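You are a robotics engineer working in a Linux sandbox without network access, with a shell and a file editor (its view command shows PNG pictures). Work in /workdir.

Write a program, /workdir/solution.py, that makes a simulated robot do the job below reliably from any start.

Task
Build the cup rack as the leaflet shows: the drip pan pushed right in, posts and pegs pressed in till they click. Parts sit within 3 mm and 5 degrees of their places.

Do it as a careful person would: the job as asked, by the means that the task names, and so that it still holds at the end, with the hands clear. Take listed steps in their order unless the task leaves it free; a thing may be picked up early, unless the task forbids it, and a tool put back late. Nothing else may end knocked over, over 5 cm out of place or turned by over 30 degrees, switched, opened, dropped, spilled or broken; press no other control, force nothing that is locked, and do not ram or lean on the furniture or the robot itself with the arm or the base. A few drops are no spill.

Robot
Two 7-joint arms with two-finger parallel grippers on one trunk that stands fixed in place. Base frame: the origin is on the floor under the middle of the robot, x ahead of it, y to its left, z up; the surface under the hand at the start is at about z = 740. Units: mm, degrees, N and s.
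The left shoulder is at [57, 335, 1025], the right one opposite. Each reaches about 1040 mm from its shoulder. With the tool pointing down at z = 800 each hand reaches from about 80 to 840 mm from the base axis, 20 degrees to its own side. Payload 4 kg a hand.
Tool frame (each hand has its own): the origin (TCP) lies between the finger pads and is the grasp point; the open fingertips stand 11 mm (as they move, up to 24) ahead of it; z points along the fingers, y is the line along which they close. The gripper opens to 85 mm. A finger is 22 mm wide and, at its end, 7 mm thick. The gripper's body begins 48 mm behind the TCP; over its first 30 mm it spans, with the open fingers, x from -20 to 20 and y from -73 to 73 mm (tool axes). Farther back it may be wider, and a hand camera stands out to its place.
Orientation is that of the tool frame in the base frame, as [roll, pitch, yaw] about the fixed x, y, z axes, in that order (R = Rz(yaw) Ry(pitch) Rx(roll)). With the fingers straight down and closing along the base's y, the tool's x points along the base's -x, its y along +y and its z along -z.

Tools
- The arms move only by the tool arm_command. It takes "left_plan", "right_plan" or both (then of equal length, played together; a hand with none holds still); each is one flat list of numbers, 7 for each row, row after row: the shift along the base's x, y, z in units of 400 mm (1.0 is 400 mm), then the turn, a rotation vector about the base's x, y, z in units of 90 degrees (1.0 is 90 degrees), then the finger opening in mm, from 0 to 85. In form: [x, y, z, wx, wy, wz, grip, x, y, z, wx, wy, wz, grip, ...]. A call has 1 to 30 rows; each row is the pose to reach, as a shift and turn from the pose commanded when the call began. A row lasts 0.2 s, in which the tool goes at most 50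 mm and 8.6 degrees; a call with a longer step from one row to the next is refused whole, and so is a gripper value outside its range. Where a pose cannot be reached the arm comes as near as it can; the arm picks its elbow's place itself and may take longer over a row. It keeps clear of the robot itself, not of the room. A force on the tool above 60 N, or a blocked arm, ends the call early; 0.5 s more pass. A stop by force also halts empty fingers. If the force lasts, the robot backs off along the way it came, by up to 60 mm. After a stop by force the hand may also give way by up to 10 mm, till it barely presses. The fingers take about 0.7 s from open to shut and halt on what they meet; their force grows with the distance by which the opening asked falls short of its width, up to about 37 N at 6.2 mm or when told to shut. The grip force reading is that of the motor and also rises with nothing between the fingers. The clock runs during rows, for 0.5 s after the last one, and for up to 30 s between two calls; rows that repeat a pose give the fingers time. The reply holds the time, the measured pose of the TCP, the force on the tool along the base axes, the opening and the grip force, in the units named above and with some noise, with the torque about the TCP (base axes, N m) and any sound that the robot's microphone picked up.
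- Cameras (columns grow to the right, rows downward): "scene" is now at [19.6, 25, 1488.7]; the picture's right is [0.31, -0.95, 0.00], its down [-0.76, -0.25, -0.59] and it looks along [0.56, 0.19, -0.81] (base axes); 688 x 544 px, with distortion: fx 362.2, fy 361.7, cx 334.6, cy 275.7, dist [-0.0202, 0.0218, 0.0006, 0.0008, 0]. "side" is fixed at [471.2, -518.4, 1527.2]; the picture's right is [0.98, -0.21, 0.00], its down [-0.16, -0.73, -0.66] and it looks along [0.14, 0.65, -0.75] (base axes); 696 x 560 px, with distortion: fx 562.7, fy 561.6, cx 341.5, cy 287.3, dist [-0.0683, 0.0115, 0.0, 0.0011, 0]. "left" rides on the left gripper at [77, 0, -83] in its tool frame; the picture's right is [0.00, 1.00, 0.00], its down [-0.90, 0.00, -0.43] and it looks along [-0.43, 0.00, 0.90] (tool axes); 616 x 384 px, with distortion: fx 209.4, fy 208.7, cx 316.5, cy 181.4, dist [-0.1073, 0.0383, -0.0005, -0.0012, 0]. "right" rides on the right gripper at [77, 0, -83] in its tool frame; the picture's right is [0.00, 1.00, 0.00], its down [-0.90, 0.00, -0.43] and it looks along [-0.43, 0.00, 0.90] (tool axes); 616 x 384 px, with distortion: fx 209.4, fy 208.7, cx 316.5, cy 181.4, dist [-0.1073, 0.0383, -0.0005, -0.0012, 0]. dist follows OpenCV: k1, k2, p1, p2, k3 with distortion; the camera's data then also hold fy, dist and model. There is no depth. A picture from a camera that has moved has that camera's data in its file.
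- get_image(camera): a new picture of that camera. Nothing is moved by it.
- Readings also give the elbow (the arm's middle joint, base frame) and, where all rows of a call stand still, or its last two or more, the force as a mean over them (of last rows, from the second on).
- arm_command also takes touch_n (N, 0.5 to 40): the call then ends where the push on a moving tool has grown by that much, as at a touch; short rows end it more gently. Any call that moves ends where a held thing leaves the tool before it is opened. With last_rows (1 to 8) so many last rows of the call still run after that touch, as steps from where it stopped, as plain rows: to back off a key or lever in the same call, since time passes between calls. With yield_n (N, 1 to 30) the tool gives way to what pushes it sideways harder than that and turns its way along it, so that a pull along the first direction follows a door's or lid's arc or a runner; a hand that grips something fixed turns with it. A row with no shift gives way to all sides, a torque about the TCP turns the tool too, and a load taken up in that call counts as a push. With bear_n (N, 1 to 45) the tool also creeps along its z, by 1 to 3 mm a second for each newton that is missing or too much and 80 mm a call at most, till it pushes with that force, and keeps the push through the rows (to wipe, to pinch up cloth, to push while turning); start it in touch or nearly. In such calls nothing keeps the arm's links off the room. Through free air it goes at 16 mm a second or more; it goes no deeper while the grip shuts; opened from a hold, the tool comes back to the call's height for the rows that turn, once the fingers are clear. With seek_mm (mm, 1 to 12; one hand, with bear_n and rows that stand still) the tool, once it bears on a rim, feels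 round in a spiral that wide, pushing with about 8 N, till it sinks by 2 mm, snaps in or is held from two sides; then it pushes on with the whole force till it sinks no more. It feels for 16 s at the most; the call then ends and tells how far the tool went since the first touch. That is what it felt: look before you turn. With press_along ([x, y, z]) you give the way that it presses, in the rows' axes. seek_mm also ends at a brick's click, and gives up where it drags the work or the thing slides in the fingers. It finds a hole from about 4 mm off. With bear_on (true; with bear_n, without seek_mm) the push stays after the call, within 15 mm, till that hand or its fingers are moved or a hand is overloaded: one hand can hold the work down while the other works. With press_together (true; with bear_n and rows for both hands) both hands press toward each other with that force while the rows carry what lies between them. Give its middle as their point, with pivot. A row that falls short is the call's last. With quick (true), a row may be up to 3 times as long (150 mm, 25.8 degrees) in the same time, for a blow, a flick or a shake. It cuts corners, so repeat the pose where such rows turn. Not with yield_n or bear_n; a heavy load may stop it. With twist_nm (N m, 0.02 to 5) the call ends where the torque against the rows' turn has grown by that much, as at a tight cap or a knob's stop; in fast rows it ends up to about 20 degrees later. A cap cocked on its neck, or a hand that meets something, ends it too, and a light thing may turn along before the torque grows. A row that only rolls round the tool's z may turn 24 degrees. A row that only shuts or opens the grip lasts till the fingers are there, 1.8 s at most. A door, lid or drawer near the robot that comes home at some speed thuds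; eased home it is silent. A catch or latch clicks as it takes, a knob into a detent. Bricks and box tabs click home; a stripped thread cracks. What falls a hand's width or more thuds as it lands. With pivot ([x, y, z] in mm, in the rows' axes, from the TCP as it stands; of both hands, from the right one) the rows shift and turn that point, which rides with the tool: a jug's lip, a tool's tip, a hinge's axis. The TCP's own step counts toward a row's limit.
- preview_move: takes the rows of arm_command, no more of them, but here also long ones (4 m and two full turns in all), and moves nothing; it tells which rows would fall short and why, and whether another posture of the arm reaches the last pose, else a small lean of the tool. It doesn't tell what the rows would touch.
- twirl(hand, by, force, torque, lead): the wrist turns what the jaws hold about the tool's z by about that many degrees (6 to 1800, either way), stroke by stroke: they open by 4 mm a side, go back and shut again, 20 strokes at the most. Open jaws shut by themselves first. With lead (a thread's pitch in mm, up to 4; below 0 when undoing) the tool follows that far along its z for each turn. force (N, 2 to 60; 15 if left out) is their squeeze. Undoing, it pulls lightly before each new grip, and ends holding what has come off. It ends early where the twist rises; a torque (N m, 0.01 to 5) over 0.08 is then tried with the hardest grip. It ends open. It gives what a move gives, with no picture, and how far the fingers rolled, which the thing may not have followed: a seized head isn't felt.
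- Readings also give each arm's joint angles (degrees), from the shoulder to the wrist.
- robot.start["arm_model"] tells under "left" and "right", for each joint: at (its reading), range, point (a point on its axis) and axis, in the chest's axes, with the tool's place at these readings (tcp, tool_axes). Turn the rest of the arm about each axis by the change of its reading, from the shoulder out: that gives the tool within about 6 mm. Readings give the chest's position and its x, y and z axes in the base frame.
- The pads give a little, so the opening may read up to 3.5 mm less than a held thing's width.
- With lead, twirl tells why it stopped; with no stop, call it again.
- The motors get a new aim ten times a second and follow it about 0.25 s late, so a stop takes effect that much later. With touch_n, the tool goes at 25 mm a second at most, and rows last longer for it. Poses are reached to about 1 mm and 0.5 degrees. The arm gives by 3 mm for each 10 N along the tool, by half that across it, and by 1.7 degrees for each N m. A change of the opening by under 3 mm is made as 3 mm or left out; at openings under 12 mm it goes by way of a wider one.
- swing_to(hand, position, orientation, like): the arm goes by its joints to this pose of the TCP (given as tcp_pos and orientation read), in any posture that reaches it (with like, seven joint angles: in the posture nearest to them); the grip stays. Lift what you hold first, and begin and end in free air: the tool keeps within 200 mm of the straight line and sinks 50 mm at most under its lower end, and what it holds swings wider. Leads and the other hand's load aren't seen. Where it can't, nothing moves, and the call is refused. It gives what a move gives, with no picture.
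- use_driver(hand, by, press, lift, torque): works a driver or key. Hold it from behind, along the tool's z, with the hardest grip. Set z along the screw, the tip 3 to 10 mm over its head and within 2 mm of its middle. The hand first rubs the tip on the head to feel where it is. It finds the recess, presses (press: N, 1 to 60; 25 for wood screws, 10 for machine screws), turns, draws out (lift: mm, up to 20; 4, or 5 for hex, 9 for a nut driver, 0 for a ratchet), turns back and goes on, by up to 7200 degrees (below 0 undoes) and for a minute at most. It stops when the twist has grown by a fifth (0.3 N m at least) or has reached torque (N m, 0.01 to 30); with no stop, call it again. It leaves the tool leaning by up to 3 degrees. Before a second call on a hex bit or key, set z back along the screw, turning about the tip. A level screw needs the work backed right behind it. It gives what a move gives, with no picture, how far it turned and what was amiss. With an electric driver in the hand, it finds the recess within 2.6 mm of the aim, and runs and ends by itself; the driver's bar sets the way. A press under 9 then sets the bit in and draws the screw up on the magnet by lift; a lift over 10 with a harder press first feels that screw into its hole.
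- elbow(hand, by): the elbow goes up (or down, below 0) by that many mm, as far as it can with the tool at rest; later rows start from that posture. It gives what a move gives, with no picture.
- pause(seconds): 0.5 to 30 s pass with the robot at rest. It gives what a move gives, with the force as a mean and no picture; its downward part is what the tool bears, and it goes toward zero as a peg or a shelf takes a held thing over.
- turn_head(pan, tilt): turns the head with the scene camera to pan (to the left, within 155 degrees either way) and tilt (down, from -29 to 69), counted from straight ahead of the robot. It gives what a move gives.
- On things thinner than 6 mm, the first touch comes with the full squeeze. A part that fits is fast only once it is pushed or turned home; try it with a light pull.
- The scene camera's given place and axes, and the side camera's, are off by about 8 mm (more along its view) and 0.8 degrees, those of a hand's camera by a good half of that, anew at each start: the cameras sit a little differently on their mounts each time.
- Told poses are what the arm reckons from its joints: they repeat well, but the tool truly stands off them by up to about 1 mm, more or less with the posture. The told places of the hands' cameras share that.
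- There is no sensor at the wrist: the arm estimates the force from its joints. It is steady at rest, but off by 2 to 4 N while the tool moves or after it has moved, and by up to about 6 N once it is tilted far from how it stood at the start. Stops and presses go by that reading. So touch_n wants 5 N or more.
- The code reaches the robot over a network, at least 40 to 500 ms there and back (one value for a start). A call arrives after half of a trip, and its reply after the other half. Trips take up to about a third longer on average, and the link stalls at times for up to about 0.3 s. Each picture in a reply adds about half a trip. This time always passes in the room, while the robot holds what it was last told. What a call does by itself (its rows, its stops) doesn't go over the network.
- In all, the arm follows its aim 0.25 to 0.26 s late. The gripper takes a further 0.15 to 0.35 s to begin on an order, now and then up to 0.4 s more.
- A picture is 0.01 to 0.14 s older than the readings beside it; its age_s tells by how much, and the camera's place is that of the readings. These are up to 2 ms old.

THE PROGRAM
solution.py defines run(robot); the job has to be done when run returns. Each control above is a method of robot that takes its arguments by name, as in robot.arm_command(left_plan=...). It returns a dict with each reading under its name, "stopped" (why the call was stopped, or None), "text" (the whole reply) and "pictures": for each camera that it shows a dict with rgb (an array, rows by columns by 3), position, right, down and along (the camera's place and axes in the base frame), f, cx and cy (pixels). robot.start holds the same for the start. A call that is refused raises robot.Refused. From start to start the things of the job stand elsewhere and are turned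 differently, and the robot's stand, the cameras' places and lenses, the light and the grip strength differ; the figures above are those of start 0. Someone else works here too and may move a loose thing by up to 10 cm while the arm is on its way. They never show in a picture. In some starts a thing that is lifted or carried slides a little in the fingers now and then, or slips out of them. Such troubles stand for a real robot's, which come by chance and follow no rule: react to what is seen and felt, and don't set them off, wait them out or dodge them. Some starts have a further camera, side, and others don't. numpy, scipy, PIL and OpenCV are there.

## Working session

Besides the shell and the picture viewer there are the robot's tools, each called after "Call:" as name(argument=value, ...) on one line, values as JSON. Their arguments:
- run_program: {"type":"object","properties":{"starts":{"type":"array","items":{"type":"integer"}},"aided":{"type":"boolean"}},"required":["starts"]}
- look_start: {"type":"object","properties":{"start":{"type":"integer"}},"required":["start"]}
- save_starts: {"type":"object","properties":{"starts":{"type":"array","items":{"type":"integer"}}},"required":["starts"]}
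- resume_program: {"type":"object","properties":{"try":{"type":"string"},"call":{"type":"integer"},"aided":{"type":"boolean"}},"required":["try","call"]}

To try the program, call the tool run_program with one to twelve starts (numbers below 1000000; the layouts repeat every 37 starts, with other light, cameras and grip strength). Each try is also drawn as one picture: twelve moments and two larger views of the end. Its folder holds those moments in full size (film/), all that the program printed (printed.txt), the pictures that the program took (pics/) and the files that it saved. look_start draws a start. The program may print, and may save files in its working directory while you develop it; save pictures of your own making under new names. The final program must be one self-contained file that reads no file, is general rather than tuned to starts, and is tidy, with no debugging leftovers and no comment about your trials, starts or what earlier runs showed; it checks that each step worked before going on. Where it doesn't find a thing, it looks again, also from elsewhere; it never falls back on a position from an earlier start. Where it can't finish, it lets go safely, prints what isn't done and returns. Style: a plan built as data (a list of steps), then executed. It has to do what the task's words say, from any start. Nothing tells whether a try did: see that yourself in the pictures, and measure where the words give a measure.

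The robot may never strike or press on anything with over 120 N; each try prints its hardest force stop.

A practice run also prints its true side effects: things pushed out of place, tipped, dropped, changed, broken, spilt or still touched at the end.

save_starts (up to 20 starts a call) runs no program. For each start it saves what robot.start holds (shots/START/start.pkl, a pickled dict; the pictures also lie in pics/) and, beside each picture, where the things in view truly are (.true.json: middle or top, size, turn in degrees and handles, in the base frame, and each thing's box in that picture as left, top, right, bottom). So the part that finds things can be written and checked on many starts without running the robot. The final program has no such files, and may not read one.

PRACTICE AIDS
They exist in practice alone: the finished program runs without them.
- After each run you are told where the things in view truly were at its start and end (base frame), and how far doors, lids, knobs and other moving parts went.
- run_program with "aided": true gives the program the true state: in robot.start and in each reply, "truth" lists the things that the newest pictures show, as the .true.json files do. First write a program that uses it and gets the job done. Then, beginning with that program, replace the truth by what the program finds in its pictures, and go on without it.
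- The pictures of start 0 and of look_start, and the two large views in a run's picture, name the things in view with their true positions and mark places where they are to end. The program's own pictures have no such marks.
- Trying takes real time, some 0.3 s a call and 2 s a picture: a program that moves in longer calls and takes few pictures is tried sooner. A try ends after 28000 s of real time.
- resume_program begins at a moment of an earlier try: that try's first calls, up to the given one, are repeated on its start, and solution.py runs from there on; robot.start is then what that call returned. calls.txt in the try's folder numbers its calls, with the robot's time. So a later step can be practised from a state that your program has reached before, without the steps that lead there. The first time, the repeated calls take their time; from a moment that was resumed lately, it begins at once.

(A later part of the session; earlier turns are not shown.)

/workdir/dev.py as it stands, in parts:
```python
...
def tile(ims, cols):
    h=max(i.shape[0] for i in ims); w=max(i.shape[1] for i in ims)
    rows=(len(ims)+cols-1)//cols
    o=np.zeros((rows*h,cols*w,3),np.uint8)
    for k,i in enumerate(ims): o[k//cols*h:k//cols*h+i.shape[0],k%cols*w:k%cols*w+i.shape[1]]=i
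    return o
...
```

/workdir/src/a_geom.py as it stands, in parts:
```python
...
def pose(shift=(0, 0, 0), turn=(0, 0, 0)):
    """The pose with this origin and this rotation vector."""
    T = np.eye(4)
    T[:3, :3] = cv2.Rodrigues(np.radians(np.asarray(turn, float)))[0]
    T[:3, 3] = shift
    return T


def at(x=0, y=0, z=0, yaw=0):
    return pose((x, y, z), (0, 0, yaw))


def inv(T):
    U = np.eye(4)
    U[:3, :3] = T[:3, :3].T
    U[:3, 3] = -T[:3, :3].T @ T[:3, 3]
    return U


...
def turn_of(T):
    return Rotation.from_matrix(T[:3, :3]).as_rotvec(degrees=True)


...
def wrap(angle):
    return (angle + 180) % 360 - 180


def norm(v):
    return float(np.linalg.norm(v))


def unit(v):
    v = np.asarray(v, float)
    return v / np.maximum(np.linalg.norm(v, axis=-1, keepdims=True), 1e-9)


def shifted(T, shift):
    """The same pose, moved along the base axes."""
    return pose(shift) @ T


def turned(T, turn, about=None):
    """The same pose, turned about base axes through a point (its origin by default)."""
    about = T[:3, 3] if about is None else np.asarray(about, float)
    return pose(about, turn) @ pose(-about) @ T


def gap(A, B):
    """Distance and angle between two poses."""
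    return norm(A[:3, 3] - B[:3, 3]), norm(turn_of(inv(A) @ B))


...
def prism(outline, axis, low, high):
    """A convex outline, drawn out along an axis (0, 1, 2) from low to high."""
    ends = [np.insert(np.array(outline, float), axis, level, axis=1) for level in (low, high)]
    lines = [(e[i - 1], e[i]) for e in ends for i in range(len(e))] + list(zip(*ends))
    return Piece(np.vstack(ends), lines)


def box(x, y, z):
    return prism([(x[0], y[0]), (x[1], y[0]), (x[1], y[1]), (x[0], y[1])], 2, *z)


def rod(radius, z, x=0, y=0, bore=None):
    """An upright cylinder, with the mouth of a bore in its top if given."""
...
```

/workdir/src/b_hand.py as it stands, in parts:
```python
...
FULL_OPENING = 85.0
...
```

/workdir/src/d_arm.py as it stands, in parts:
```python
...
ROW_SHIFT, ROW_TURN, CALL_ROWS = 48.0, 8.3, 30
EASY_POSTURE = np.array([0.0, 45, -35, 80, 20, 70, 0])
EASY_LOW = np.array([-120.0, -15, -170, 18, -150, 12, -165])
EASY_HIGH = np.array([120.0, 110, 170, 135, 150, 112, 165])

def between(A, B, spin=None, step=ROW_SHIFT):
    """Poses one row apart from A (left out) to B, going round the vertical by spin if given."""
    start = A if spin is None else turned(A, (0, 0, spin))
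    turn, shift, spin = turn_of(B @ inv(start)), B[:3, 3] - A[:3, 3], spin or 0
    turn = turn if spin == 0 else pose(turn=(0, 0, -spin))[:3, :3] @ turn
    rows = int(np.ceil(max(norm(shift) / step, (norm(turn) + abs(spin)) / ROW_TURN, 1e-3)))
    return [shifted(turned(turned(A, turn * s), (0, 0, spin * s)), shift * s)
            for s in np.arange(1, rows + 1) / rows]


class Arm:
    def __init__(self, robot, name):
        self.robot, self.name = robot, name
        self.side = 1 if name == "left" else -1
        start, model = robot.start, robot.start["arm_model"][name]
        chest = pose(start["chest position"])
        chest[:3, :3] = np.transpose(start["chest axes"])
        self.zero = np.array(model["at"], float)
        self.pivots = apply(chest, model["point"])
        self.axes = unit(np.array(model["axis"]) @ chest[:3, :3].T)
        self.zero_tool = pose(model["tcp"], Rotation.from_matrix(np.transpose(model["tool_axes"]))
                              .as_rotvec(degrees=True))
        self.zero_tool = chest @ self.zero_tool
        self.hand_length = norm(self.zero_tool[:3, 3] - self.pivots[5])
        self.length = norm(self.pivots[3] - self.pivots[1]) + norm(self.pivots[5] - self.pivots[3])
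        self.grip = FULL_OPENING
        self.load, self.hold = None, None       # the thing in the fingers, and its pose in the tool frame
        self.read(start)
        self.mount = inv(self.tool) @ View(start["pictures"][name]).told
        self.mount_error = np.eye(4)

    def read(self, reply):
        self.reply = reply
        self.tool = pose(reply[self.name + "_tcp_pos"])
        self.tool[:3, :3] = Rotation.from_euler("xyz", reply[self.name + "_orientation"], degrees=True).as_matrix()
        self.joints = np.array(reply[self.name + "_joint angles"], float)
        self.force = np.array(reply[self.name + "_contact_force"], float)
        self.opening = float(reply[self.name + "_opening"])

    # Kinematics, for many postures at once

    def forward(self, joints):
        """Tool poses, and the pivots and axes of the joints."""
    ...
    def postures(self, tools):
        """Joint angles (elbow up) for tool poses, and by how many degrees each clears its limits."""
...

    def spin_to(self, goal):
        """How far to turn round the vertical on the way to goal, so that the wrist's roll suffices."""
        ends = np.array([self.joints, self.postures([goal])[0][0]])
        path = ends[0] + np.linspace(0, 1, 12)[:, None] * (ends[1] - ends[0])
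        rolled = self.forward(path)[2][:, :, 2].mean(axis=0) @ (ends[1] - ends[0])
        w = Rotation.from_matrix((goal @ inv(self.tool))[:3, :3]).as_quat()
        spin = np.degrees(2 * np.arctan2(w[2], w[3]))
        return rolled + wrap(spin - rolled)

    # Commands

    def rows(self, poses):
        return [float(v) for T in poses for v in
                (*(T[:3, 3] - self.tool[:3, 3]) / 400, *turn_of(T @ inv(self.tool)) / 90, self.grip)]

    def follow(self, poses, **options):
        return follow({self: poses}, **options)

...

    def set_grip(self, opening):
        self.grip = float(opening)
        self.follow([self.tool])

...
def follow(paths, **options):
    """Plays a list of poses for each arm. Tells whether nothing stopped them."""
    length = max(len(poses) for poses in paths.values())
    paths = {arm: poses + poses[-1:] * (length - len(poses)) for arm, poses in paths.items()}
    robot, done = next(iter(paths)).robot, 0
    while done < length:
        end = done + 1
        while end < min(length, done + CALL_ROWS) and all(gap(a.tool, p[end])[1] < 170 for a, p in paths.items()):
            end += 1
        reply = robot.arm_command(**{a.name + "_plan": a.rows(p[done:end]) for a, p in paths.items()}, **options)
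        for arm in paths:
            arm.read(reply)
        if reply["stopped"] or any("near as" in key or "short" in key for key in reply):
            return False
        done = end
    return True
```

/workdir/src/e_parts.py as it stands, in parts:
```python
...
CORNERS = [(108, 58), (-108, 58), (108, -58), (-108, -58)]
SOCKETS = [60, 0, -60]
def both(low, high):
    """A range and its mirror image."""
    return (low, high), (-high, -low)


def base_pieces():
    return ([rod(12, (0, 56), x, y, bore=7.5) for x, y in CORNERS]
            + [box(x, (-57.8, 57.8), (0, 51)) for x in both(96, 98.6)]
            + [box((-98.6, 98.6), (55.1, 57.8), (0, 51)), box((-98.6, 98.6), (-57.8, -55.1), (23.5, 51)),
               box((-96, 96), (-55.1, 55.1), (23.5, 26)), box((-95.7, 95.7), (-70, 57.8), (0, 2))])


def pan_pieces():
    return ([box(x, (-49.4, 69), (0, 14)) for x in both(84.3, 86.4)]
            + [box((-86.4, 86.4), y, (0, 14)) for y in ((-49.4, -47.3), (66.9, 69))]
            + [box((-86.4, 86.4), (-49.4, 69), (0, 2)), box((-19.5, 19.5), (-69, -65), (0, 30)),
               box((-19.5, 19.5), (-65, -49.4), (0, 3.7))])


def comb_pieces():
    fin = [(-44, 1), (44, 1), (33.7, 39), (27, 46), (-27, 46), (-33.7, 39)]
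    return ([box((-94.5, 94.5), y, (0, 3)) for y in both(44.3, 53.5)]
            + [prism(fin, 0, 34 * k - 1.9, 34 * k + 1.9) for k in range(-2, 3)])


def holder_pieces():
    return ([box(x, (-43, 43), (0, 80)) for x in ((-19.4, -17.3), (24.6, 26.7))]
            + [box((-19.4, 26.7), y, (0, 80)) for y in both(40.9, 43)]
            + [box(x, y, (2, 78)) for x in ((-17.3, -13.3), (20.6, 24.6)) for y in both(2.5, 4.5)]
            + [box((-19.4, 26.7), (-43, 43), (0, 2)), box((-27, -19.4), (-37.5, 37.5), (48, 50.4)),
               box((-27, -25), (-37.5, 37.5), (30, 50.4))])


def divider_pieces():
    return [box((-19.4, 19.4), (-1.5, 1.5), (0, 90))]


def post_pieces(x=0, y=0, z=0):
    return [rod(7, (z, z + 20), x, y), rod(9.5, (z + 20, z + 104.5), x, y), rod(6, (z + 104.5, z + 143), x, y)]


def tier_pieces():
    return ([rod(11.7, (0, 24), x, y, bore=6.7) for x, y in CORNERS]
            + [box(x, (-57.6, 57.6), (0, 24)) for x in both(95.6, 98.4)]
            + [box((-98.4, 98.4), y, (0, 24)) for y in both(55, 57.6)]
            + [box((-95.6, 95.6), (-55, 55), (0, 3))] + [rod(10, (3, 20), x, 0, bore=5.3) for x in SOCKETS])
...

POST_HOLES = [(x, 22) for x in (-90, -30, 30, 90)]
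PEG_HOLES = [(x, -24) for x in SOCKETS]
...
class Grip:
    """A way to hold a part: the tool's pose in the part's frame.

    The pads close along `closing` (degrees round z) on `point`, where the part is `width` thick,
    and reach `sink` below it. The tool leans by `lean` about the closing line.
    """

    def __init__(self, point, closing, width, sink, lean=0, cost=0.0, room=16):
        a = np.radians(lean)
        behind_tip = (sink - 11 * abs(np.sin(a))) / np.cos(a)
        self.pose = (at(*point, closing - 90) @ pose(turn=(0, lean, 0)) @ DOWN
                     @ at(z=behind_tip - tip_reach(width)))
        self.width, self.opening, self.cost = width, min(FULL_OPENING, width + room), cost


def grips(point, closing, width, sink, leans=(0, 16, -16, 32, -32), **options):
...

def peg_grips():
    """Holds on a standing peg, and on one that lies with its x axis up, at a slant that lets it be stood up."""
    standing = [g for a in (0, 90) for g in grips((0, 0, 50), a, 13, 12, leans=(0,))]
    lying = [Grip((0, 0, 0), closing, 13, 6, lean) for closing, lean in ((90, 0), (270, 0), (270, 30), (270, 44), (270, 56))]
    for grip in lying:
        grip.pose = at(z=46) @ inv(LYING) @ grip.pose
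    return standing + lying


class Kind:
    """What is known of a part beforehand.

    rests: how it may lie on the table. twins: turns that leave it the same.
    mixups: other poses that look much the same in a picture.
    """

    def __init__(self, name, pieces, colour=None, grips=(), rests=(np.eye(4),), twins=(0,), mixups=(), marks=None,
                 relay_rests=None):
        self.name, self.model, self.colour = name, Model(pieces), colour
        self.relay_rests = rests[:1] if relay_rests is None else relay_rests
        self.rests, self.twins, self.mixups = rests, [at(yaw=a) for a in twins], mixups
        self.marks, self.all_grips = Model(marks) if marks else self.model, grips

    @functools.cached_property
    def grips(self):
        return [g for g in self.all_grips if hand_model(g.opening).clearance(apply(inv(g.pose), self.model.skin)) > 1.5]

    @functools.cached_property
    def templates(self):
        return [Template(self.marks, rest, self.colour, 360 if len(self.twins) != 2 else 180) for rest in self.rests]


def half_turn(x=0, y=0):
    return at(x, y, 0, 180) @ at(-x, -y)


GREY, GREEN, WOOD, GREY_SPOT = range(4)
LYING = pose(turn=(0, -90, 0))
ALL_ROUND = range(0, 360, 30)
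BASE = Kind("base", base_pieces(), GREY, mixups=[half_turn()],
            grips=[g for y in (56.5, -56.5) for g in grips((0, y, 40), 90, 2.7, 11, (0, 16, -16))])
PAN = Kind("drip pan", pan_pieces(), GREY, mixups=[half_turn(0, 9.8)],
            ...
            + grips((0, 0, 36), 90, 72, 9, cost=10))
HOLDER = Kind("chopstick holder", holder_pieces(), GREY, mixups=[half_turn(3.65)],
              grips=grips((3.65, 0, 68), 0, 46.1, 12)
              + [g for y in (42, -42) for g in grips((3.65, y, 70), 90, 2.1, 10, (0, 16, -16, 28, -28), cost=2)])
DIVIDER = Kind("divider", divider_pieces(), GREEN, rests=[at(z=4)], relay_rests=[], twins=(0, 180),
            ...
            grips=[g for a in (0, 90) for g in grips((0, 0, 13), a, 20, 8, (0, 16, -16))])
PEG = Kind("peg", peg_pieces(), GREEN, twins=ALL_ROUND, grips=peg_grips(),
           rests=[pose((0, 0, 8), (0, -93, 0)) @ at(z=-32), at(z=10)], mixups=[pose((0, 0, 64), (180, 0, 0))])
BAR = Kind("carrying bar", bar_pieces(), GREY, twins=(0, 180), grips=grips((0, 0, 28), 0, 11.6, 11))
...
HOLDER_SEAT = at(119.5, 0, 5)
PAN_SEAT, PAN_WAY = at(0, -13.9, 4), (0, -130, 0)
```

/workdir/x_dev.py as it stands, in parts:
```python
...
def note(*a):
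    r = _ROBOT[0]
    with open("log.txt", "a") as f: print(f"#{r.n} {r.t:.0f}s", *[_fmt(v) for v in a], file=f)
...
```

View /workdir/v/a.png

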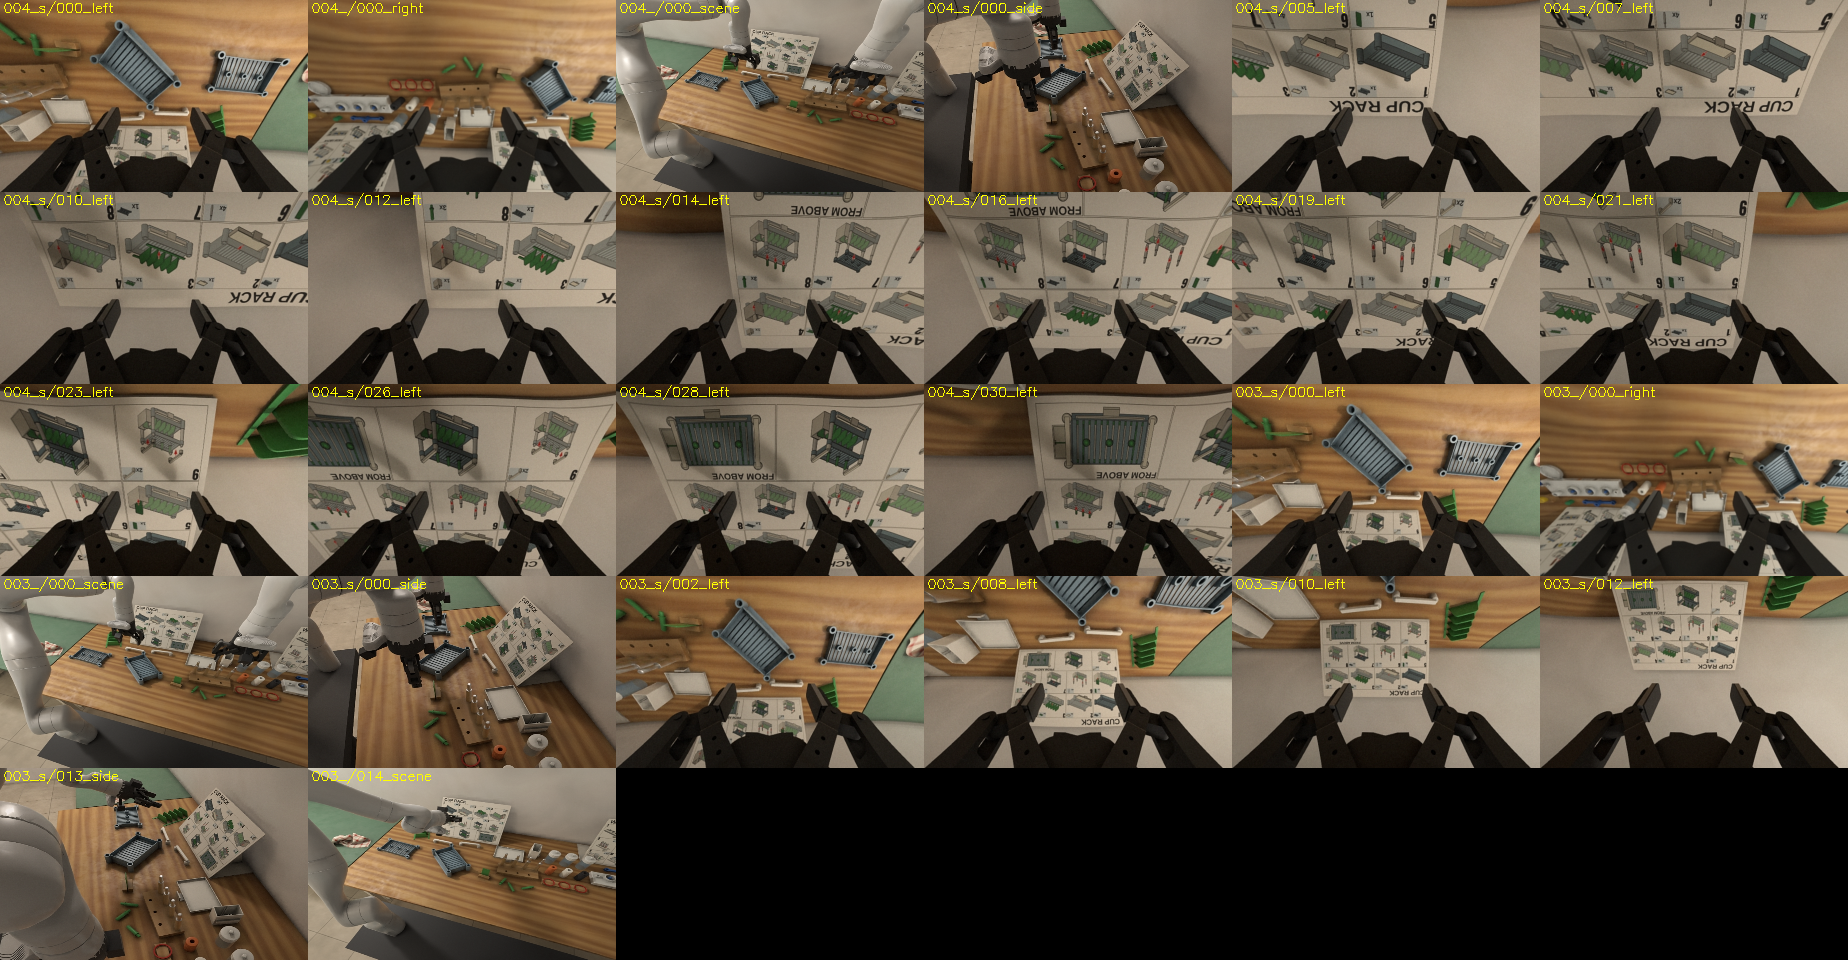

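```bash
cd /workdir && python3 -c "
import cv2,glob
from dev import *
fs=['runs/004_start0/pics/%s_left.png'%k for k in ('023','026','028','016')]
cv2.imwrite('v/a.png',tile([cv2.resize(cv2.imread(f)[:260,60:560][::-1,::-1],None,fx=1.7,fy=1.7,interpolation=cv2.INTER_CUBIC) for f in fs],2))
"
```

```text
(no output)
```

View /workdir/v/a.png

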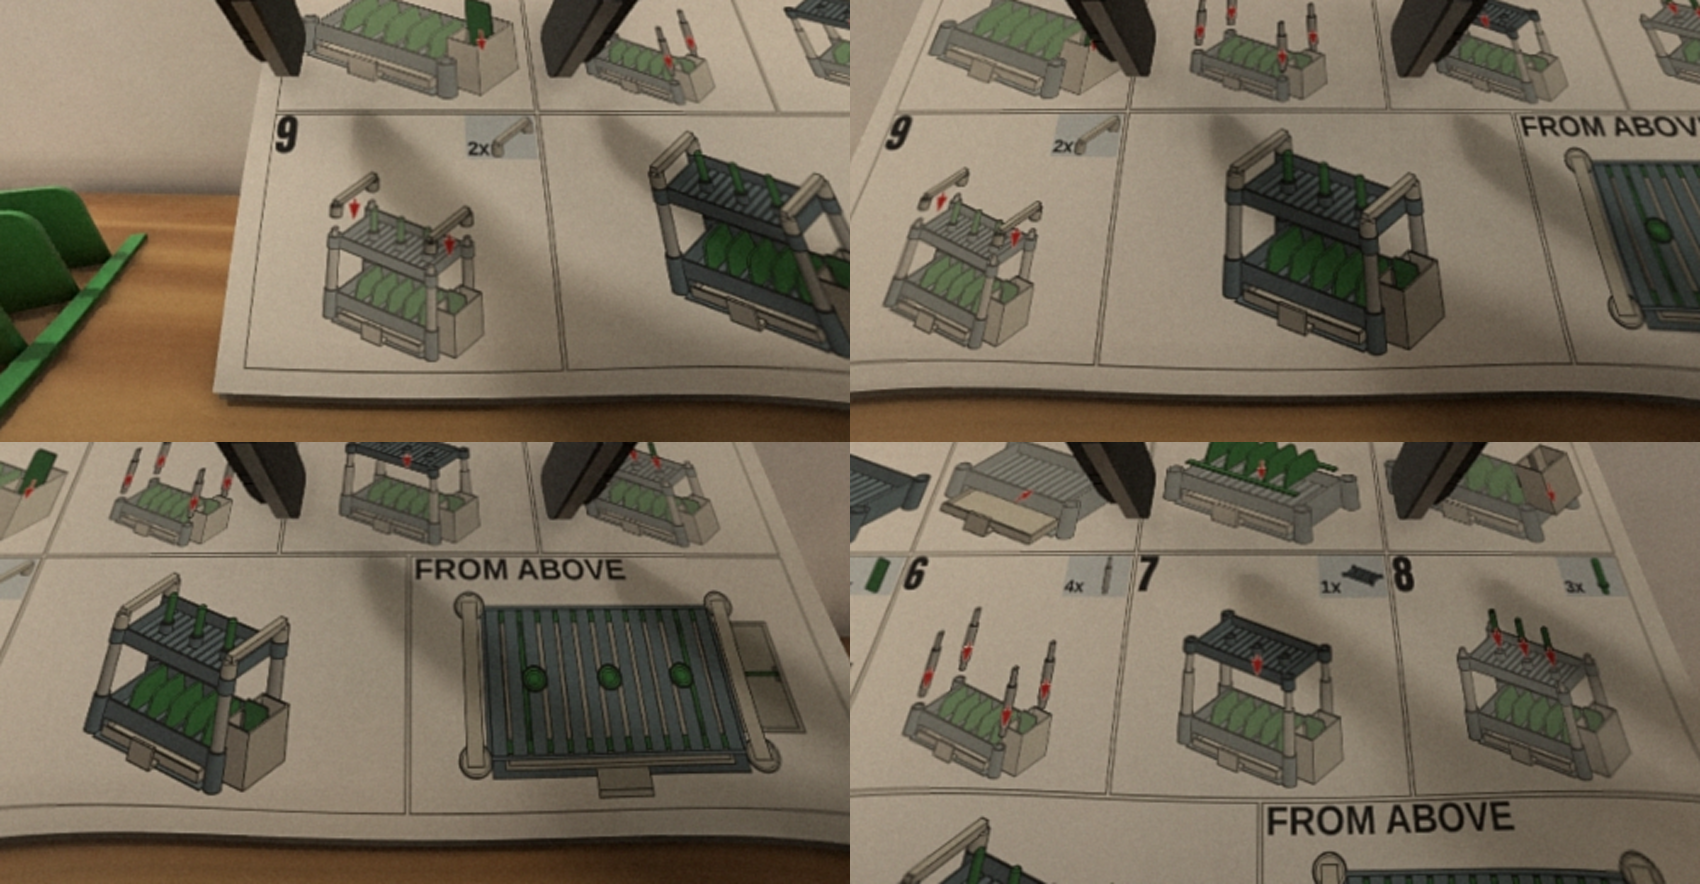

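```bash
cd /workdir && cp -r src src_old && python3 - <<'EOF'
import re
p='src/e_parts.py'; s=open(p).read()
a=s.index('def base_pieces'); b=s.index('POST_HOLES =')
s=s[:a]+'''def base_pieces():
    return ([rod(11.9, (0, 56), x, y, bore=7.6) for x, y in CORNERS]
            + [box(x, (-58, 58), (0, 52)) for x in both(96.1, 98.9)]
            + [box((-98.9, 98.9), (55.2, 58), (0, 52)), box((-98.9, 98.9), (-58, -55.2), (24, 52)),
               box((-96.1, 96.1), (-55.2, 55.2), (24, 27.5)), box((-96, 96), (-70, 58), (0, 3.5))])


def pan_pieces():
    return ([box(x, (-49.3, 69.2), (0, 13.5)) for x in both(84.3, 86.8)]
            + [box((-86.8, 86.8), y, (0, 13.5)) for y in ((-49.3, -47.2), (66.7, 69.2))]
            + [box((-86.8, 86.8), (-49.3, 69.2), (0, 2)), box((-19.8, 19.8), (-69, -65), (0, 30)),
               box((-19.8, 19.8), (-65, -49.3), (0, 3.7))])


def comb_pieces():
    fin = [(-44, 1), (44, 1), (33.7, 39), (27, 46), (-27, 46), (-33.7, 39)]
    return ([box((-94.8, 94.8), y, (0, 2.6)) for y in both(44.4, 53.7)]
            + [prism(fin, 0, 34 * k - 1.9, 34 * k + 1.9) for k in range(-2, 3)])


def holder_pieces():
    return ([box(x, (-43, 43), (0, 80)) for x in ((-19.5, -16.9), (23.9, 26.5))]
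            + [box((-19.5, 26.5), y, (0, 80)) for y in both(40.5, 43)]
            + [box(x, y, (2, 78)) for x in ((-16.9, -13), (20, 23.9)) for y in both(2.2, 5.2)]
            + [box((-19.5, 26.5), (-43, 43), (0, 3)), box((-27, -19.5), (-38, 38), (48, 50.4)),
               box((-27, -25), (-38, 38), (30, 50.4))])


def divider_pieces():
    return [box((-19.4, 19.4), (-1.5, 1.5), (0, 90))]


def post_pieces():
    return [rod(5.3, (0, 1.5)), rod(6.8, (1.5, 20)), rod(9.5, (20, 105)), rod(6.1, (105, 142.5)),
            rod(4.6, (142.5, 144))]


def tier_pieces():
    return ([rod(11.8, (0, 24), x, y, bore=6.7) for x, y in CORNERS]
            + [box(x, (-57.9, 57.9), (0, 24)) for x in both(96, 98.8)]
            + [box((-98.8, 98.8), y, (0, 24)) for y in both(55.1, 57.9)]
            + [box((-96, 96), (-55.1, 55.1), (0, 3.3))] + [rod(9.8, (3.3, 20), x, 0, bore=5.4) for x in SOCKETS])


def peg_pieces():
    return [rod(5, (0, 14.5)), rod(9, (14.5, 17)), rod(6.5, (17, 62.5)), rod(5, (62.5, 64))]


def bar_pieces():
    return [rod(11.5, (0, 23), 0, y) for y in (58, -58)] + [box((-5.8, 5.8), (-63.8, 63.8), (23, 34))]


'''+s[b:]
s=s.replace('''    and reach `sink` below it. The tool leans by `lean` about the closing line.
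    """
''','''    and reach `sink` below it. The tool leans by `lean` about the closing line.
    A hold that is not `firm` lets the part swivel when it is pushed.
    """
''')
s=s.replace('''        self.width, self.opening, self.cost = width, min(FULL_OPENING, width + room), cost
''','''        self.width, self.opening, self.cost = width, min(FULL_OPENING, width + room), cost
        self.firm = True
''')
a=s.index('def peg_grips'); b=s.index('class Kind')
s=s[:a]+'''def lying_grips(height, width, sink):
    """Holds on a part that lies with its x axis up, at a slant that lets it be stood up."""
    holds = [Grip((0, 0, 0), closing, width, sink, side * lean)
             for closing, side in ((270, 1), (90, -1)) for lean in (32, 45, 58)]
    for grip in holds:
        grip.pose, grip.firm = at(z=height) @ inv(LYING) @ grip.pose, False
    return holds


'''+s[b:]
s=s.replace('''PEG = Kind("peg", peg_pieces(), GREEN, twins=ALL_ROUND, grips=peg_grips(),
           rests=[pose((0, 0, 8), (0, -93, 0)) @ at(z=-32), at(z=10)], mixups=[pose((0, 0, 64), (180, 0, 0))])''',
'''PEG = Kind("peg", peg_pieces(), GREEN, twins=ALL_ROUND, mixups=[pose((0, 0, 64), (180, 0, 0))],
           rests=[pose((0, 0, 8.2), (0, -93, 0)) @ at(z=-32), at(z=9.5), at()], relay_rests=[at()],
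           grips=[g for a in (0, 45, 90, 135) for g in grips((0, 0, 48), a, 13, 14, (0, 12, -12))]
           + lying_grips(44, 13, 6))''')
s=s.replace('at(0, -13.9, 4)','at(0, -14.6, 4)')
s=s.replace('grips((3.65, 0, 68), 0, 46.1, 12)','grips((3.5, 0, 68), 0, 46, 12)').replace('(3.65, y, 70), 90, 2.1','(3.5, y, 70), 90, 2.5').replace('half_turn(3.65)','half_turn(3.5)').replace('for y in (42, -42)','for y in (41.8, -41.8)')
s=s.replace('for y in (56.5, -56.5)','for y in (56.6, -56.6)')
open(p,'w').write(s)

p='src/d_arm.py'; s=open(p).read()
s=s.replace('EASY_POSTURE = np.array([0.0, 45, -35, 80, 20, 70, 0])','EASY_POSTURE = np.array([0.0, 45, 0, 80, 0, 60, 0])')
s=s.replace('EASY_LOW = np.array([-120.0, -15, -170, 18, -150, 12, -165])','EASY_LOW = np.array([-120.0, -15, -170, 14, -150, 12, -165])')
a=s.index('def between'); b=s.index('class Arm')
s=s[:a]+'''def between(A, B, step=ROW_SHIFT):
    """Poses one row apart on the straight line from A (left out) to B."""
    turn, shift = turn_of(B @ inv(A)), B[:3, 3] - A[:3, 3]
    rows = int(np.ceil(max(norm(shift) / step, norm(turn) / ROW_TURN, 1e-3)))
    return [shifted(turned(A, turn * s), shift * s) for s in np.arange(1, rows + 1) / rows]


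def rows_along(poses):
    """Poses one row apart along a path, its first pose left out."""
    fine = [T for A, B in zip(poses, poses[1:]) for T in between(A, B, 8)]
    rows = [poses[0]]
    for T, beyond in zip(fine, fine[1:]):
        shift, turn = gap(rows[-1], beyond)
        if shift > ROW_SHIFT or turn > ROW_TURN:
            rows.append(T)
    return rows[1:] + fine[-1:]


'''+s[b:]
a=s.index('    def spin_to'); b=s.index('    # Commands')
s=s[:a]+'''    def sweep(self, goal, bulge=0):
        """Close poses from here to goal: as the joints would lead, evenly rising, bulging off the shoulder."""
        ends = self.postures([self.tool, goal])[0]
        ends[0, 6] = self.joints[6] + wrap(ends[0, 6] - self.joints[6])
        length = gap(self.tool, goal)[0] + 2 * abs(bulge)
        share = np.linspace(0, 1, 2 + int(max(length / 14, np.abs(ends[1] - ends[0]).sum() / 4)))
        poses = self.forward(ends[0] + share[:, None] * (ends[1] - ends[0]))[0]
        poses[:, 2, 3] = self.tool[2, 3] + share * (goal - self.tool)[2, 3]
        swell = np.clip(np.minimum(share, 1 - share) * length * 1.5, 0, abs(bulge)) * np.sign(bulge)
        poses[:, :2, 3] += swell[:, None] * unit(poses[:, :2, 3] - self.pivots[1, :2])
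        poses[0], poses[-1] = self.tool, goal
        return poses

'''+s[b:]
s=s.replace('''    def set_grip(self, opening):''','''    def raise_elbow(self):
        if abs(self.joints[2]) > 30:
            self.read(self.robot.elbow(hand=self.name, by=150))
            note("elbow", self.joints)

    def set_grip(self, opening):''')
s=s.replace('''        if reply["stopped"] or any("near as" in key or "short" in key for key in reply):
            return False''','''        if reply["stopped"] or any(max(gap(arm.tool, poses[end - 1])) > 4 for arm, poses in paths.items()):
            return False''')
s=s.replace('''        self.opening = float(reply[self.name + "_opening"])
''','''        self.opening = float(reply[self.name + "_opening"])
        self.clicked |= "snap" in str(reply.get("heard"))
        self.slipped |= "left the tool" in str(reply.get("stopped"))
''')
s=s.replace('''        self.read(start)
''','''        self.clicked = self.slipped = False     # since they were last cleared
        self.read(start)
''')
open(p,'w').write(s)
EOF
grep -n "heard" -r runs/*/log.txt | sed 's/.*heard/heard/' | sort | uniq -c | sort -rn | head; grep -h "left the" runs/*/log.txt | head -3; grep -h "out of reach" runs/*/log.txt | head -2 | cut -c1-600; grep -h "REFUSED" runs/*/log.txt | cut -c1-300 | head
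```

```text
     14 heard': 'snap'}
      4 heard: snap
      1 heard': 'thud'}
#30 52s   ! stopped in row 3 (left hand): the held thing left the tool; the commanded pose is now the measured one 
#197 417s   ! stopped in row 3 (left hand): the held thing left the tool; the commanded pose is now the measured one 
#46 79s   ! stopped in row 4 (right hand): the held thing left the tool; the commanded pose is now the measured one 
#113 190s   ! None {'left hand out of reach, approached as far as the arm can': 'row 4 (row 4: joint 4 at its end (1 is at the shoulder); short by 12.0 mm and 0.0 degrees)'}
#250 483s   ! None {'right hand out of reach, approached as far as the arm can': 'row 10 (row 10: joint 1 at its end (1 is at the shoulder); short by 14.0 mm and 4.0 degrees)'}
#114 190s REFUSED arm_command row 1 steps farther than a row can; nothing moved
#252 484s REFUSED swing_to it found no way there; nothing moved
#253 484s REFUSED swing_to it found no way there; nothing moved
#58 114s REFUSED arm_command row 1 steps farther than a row can; nothing moved
```

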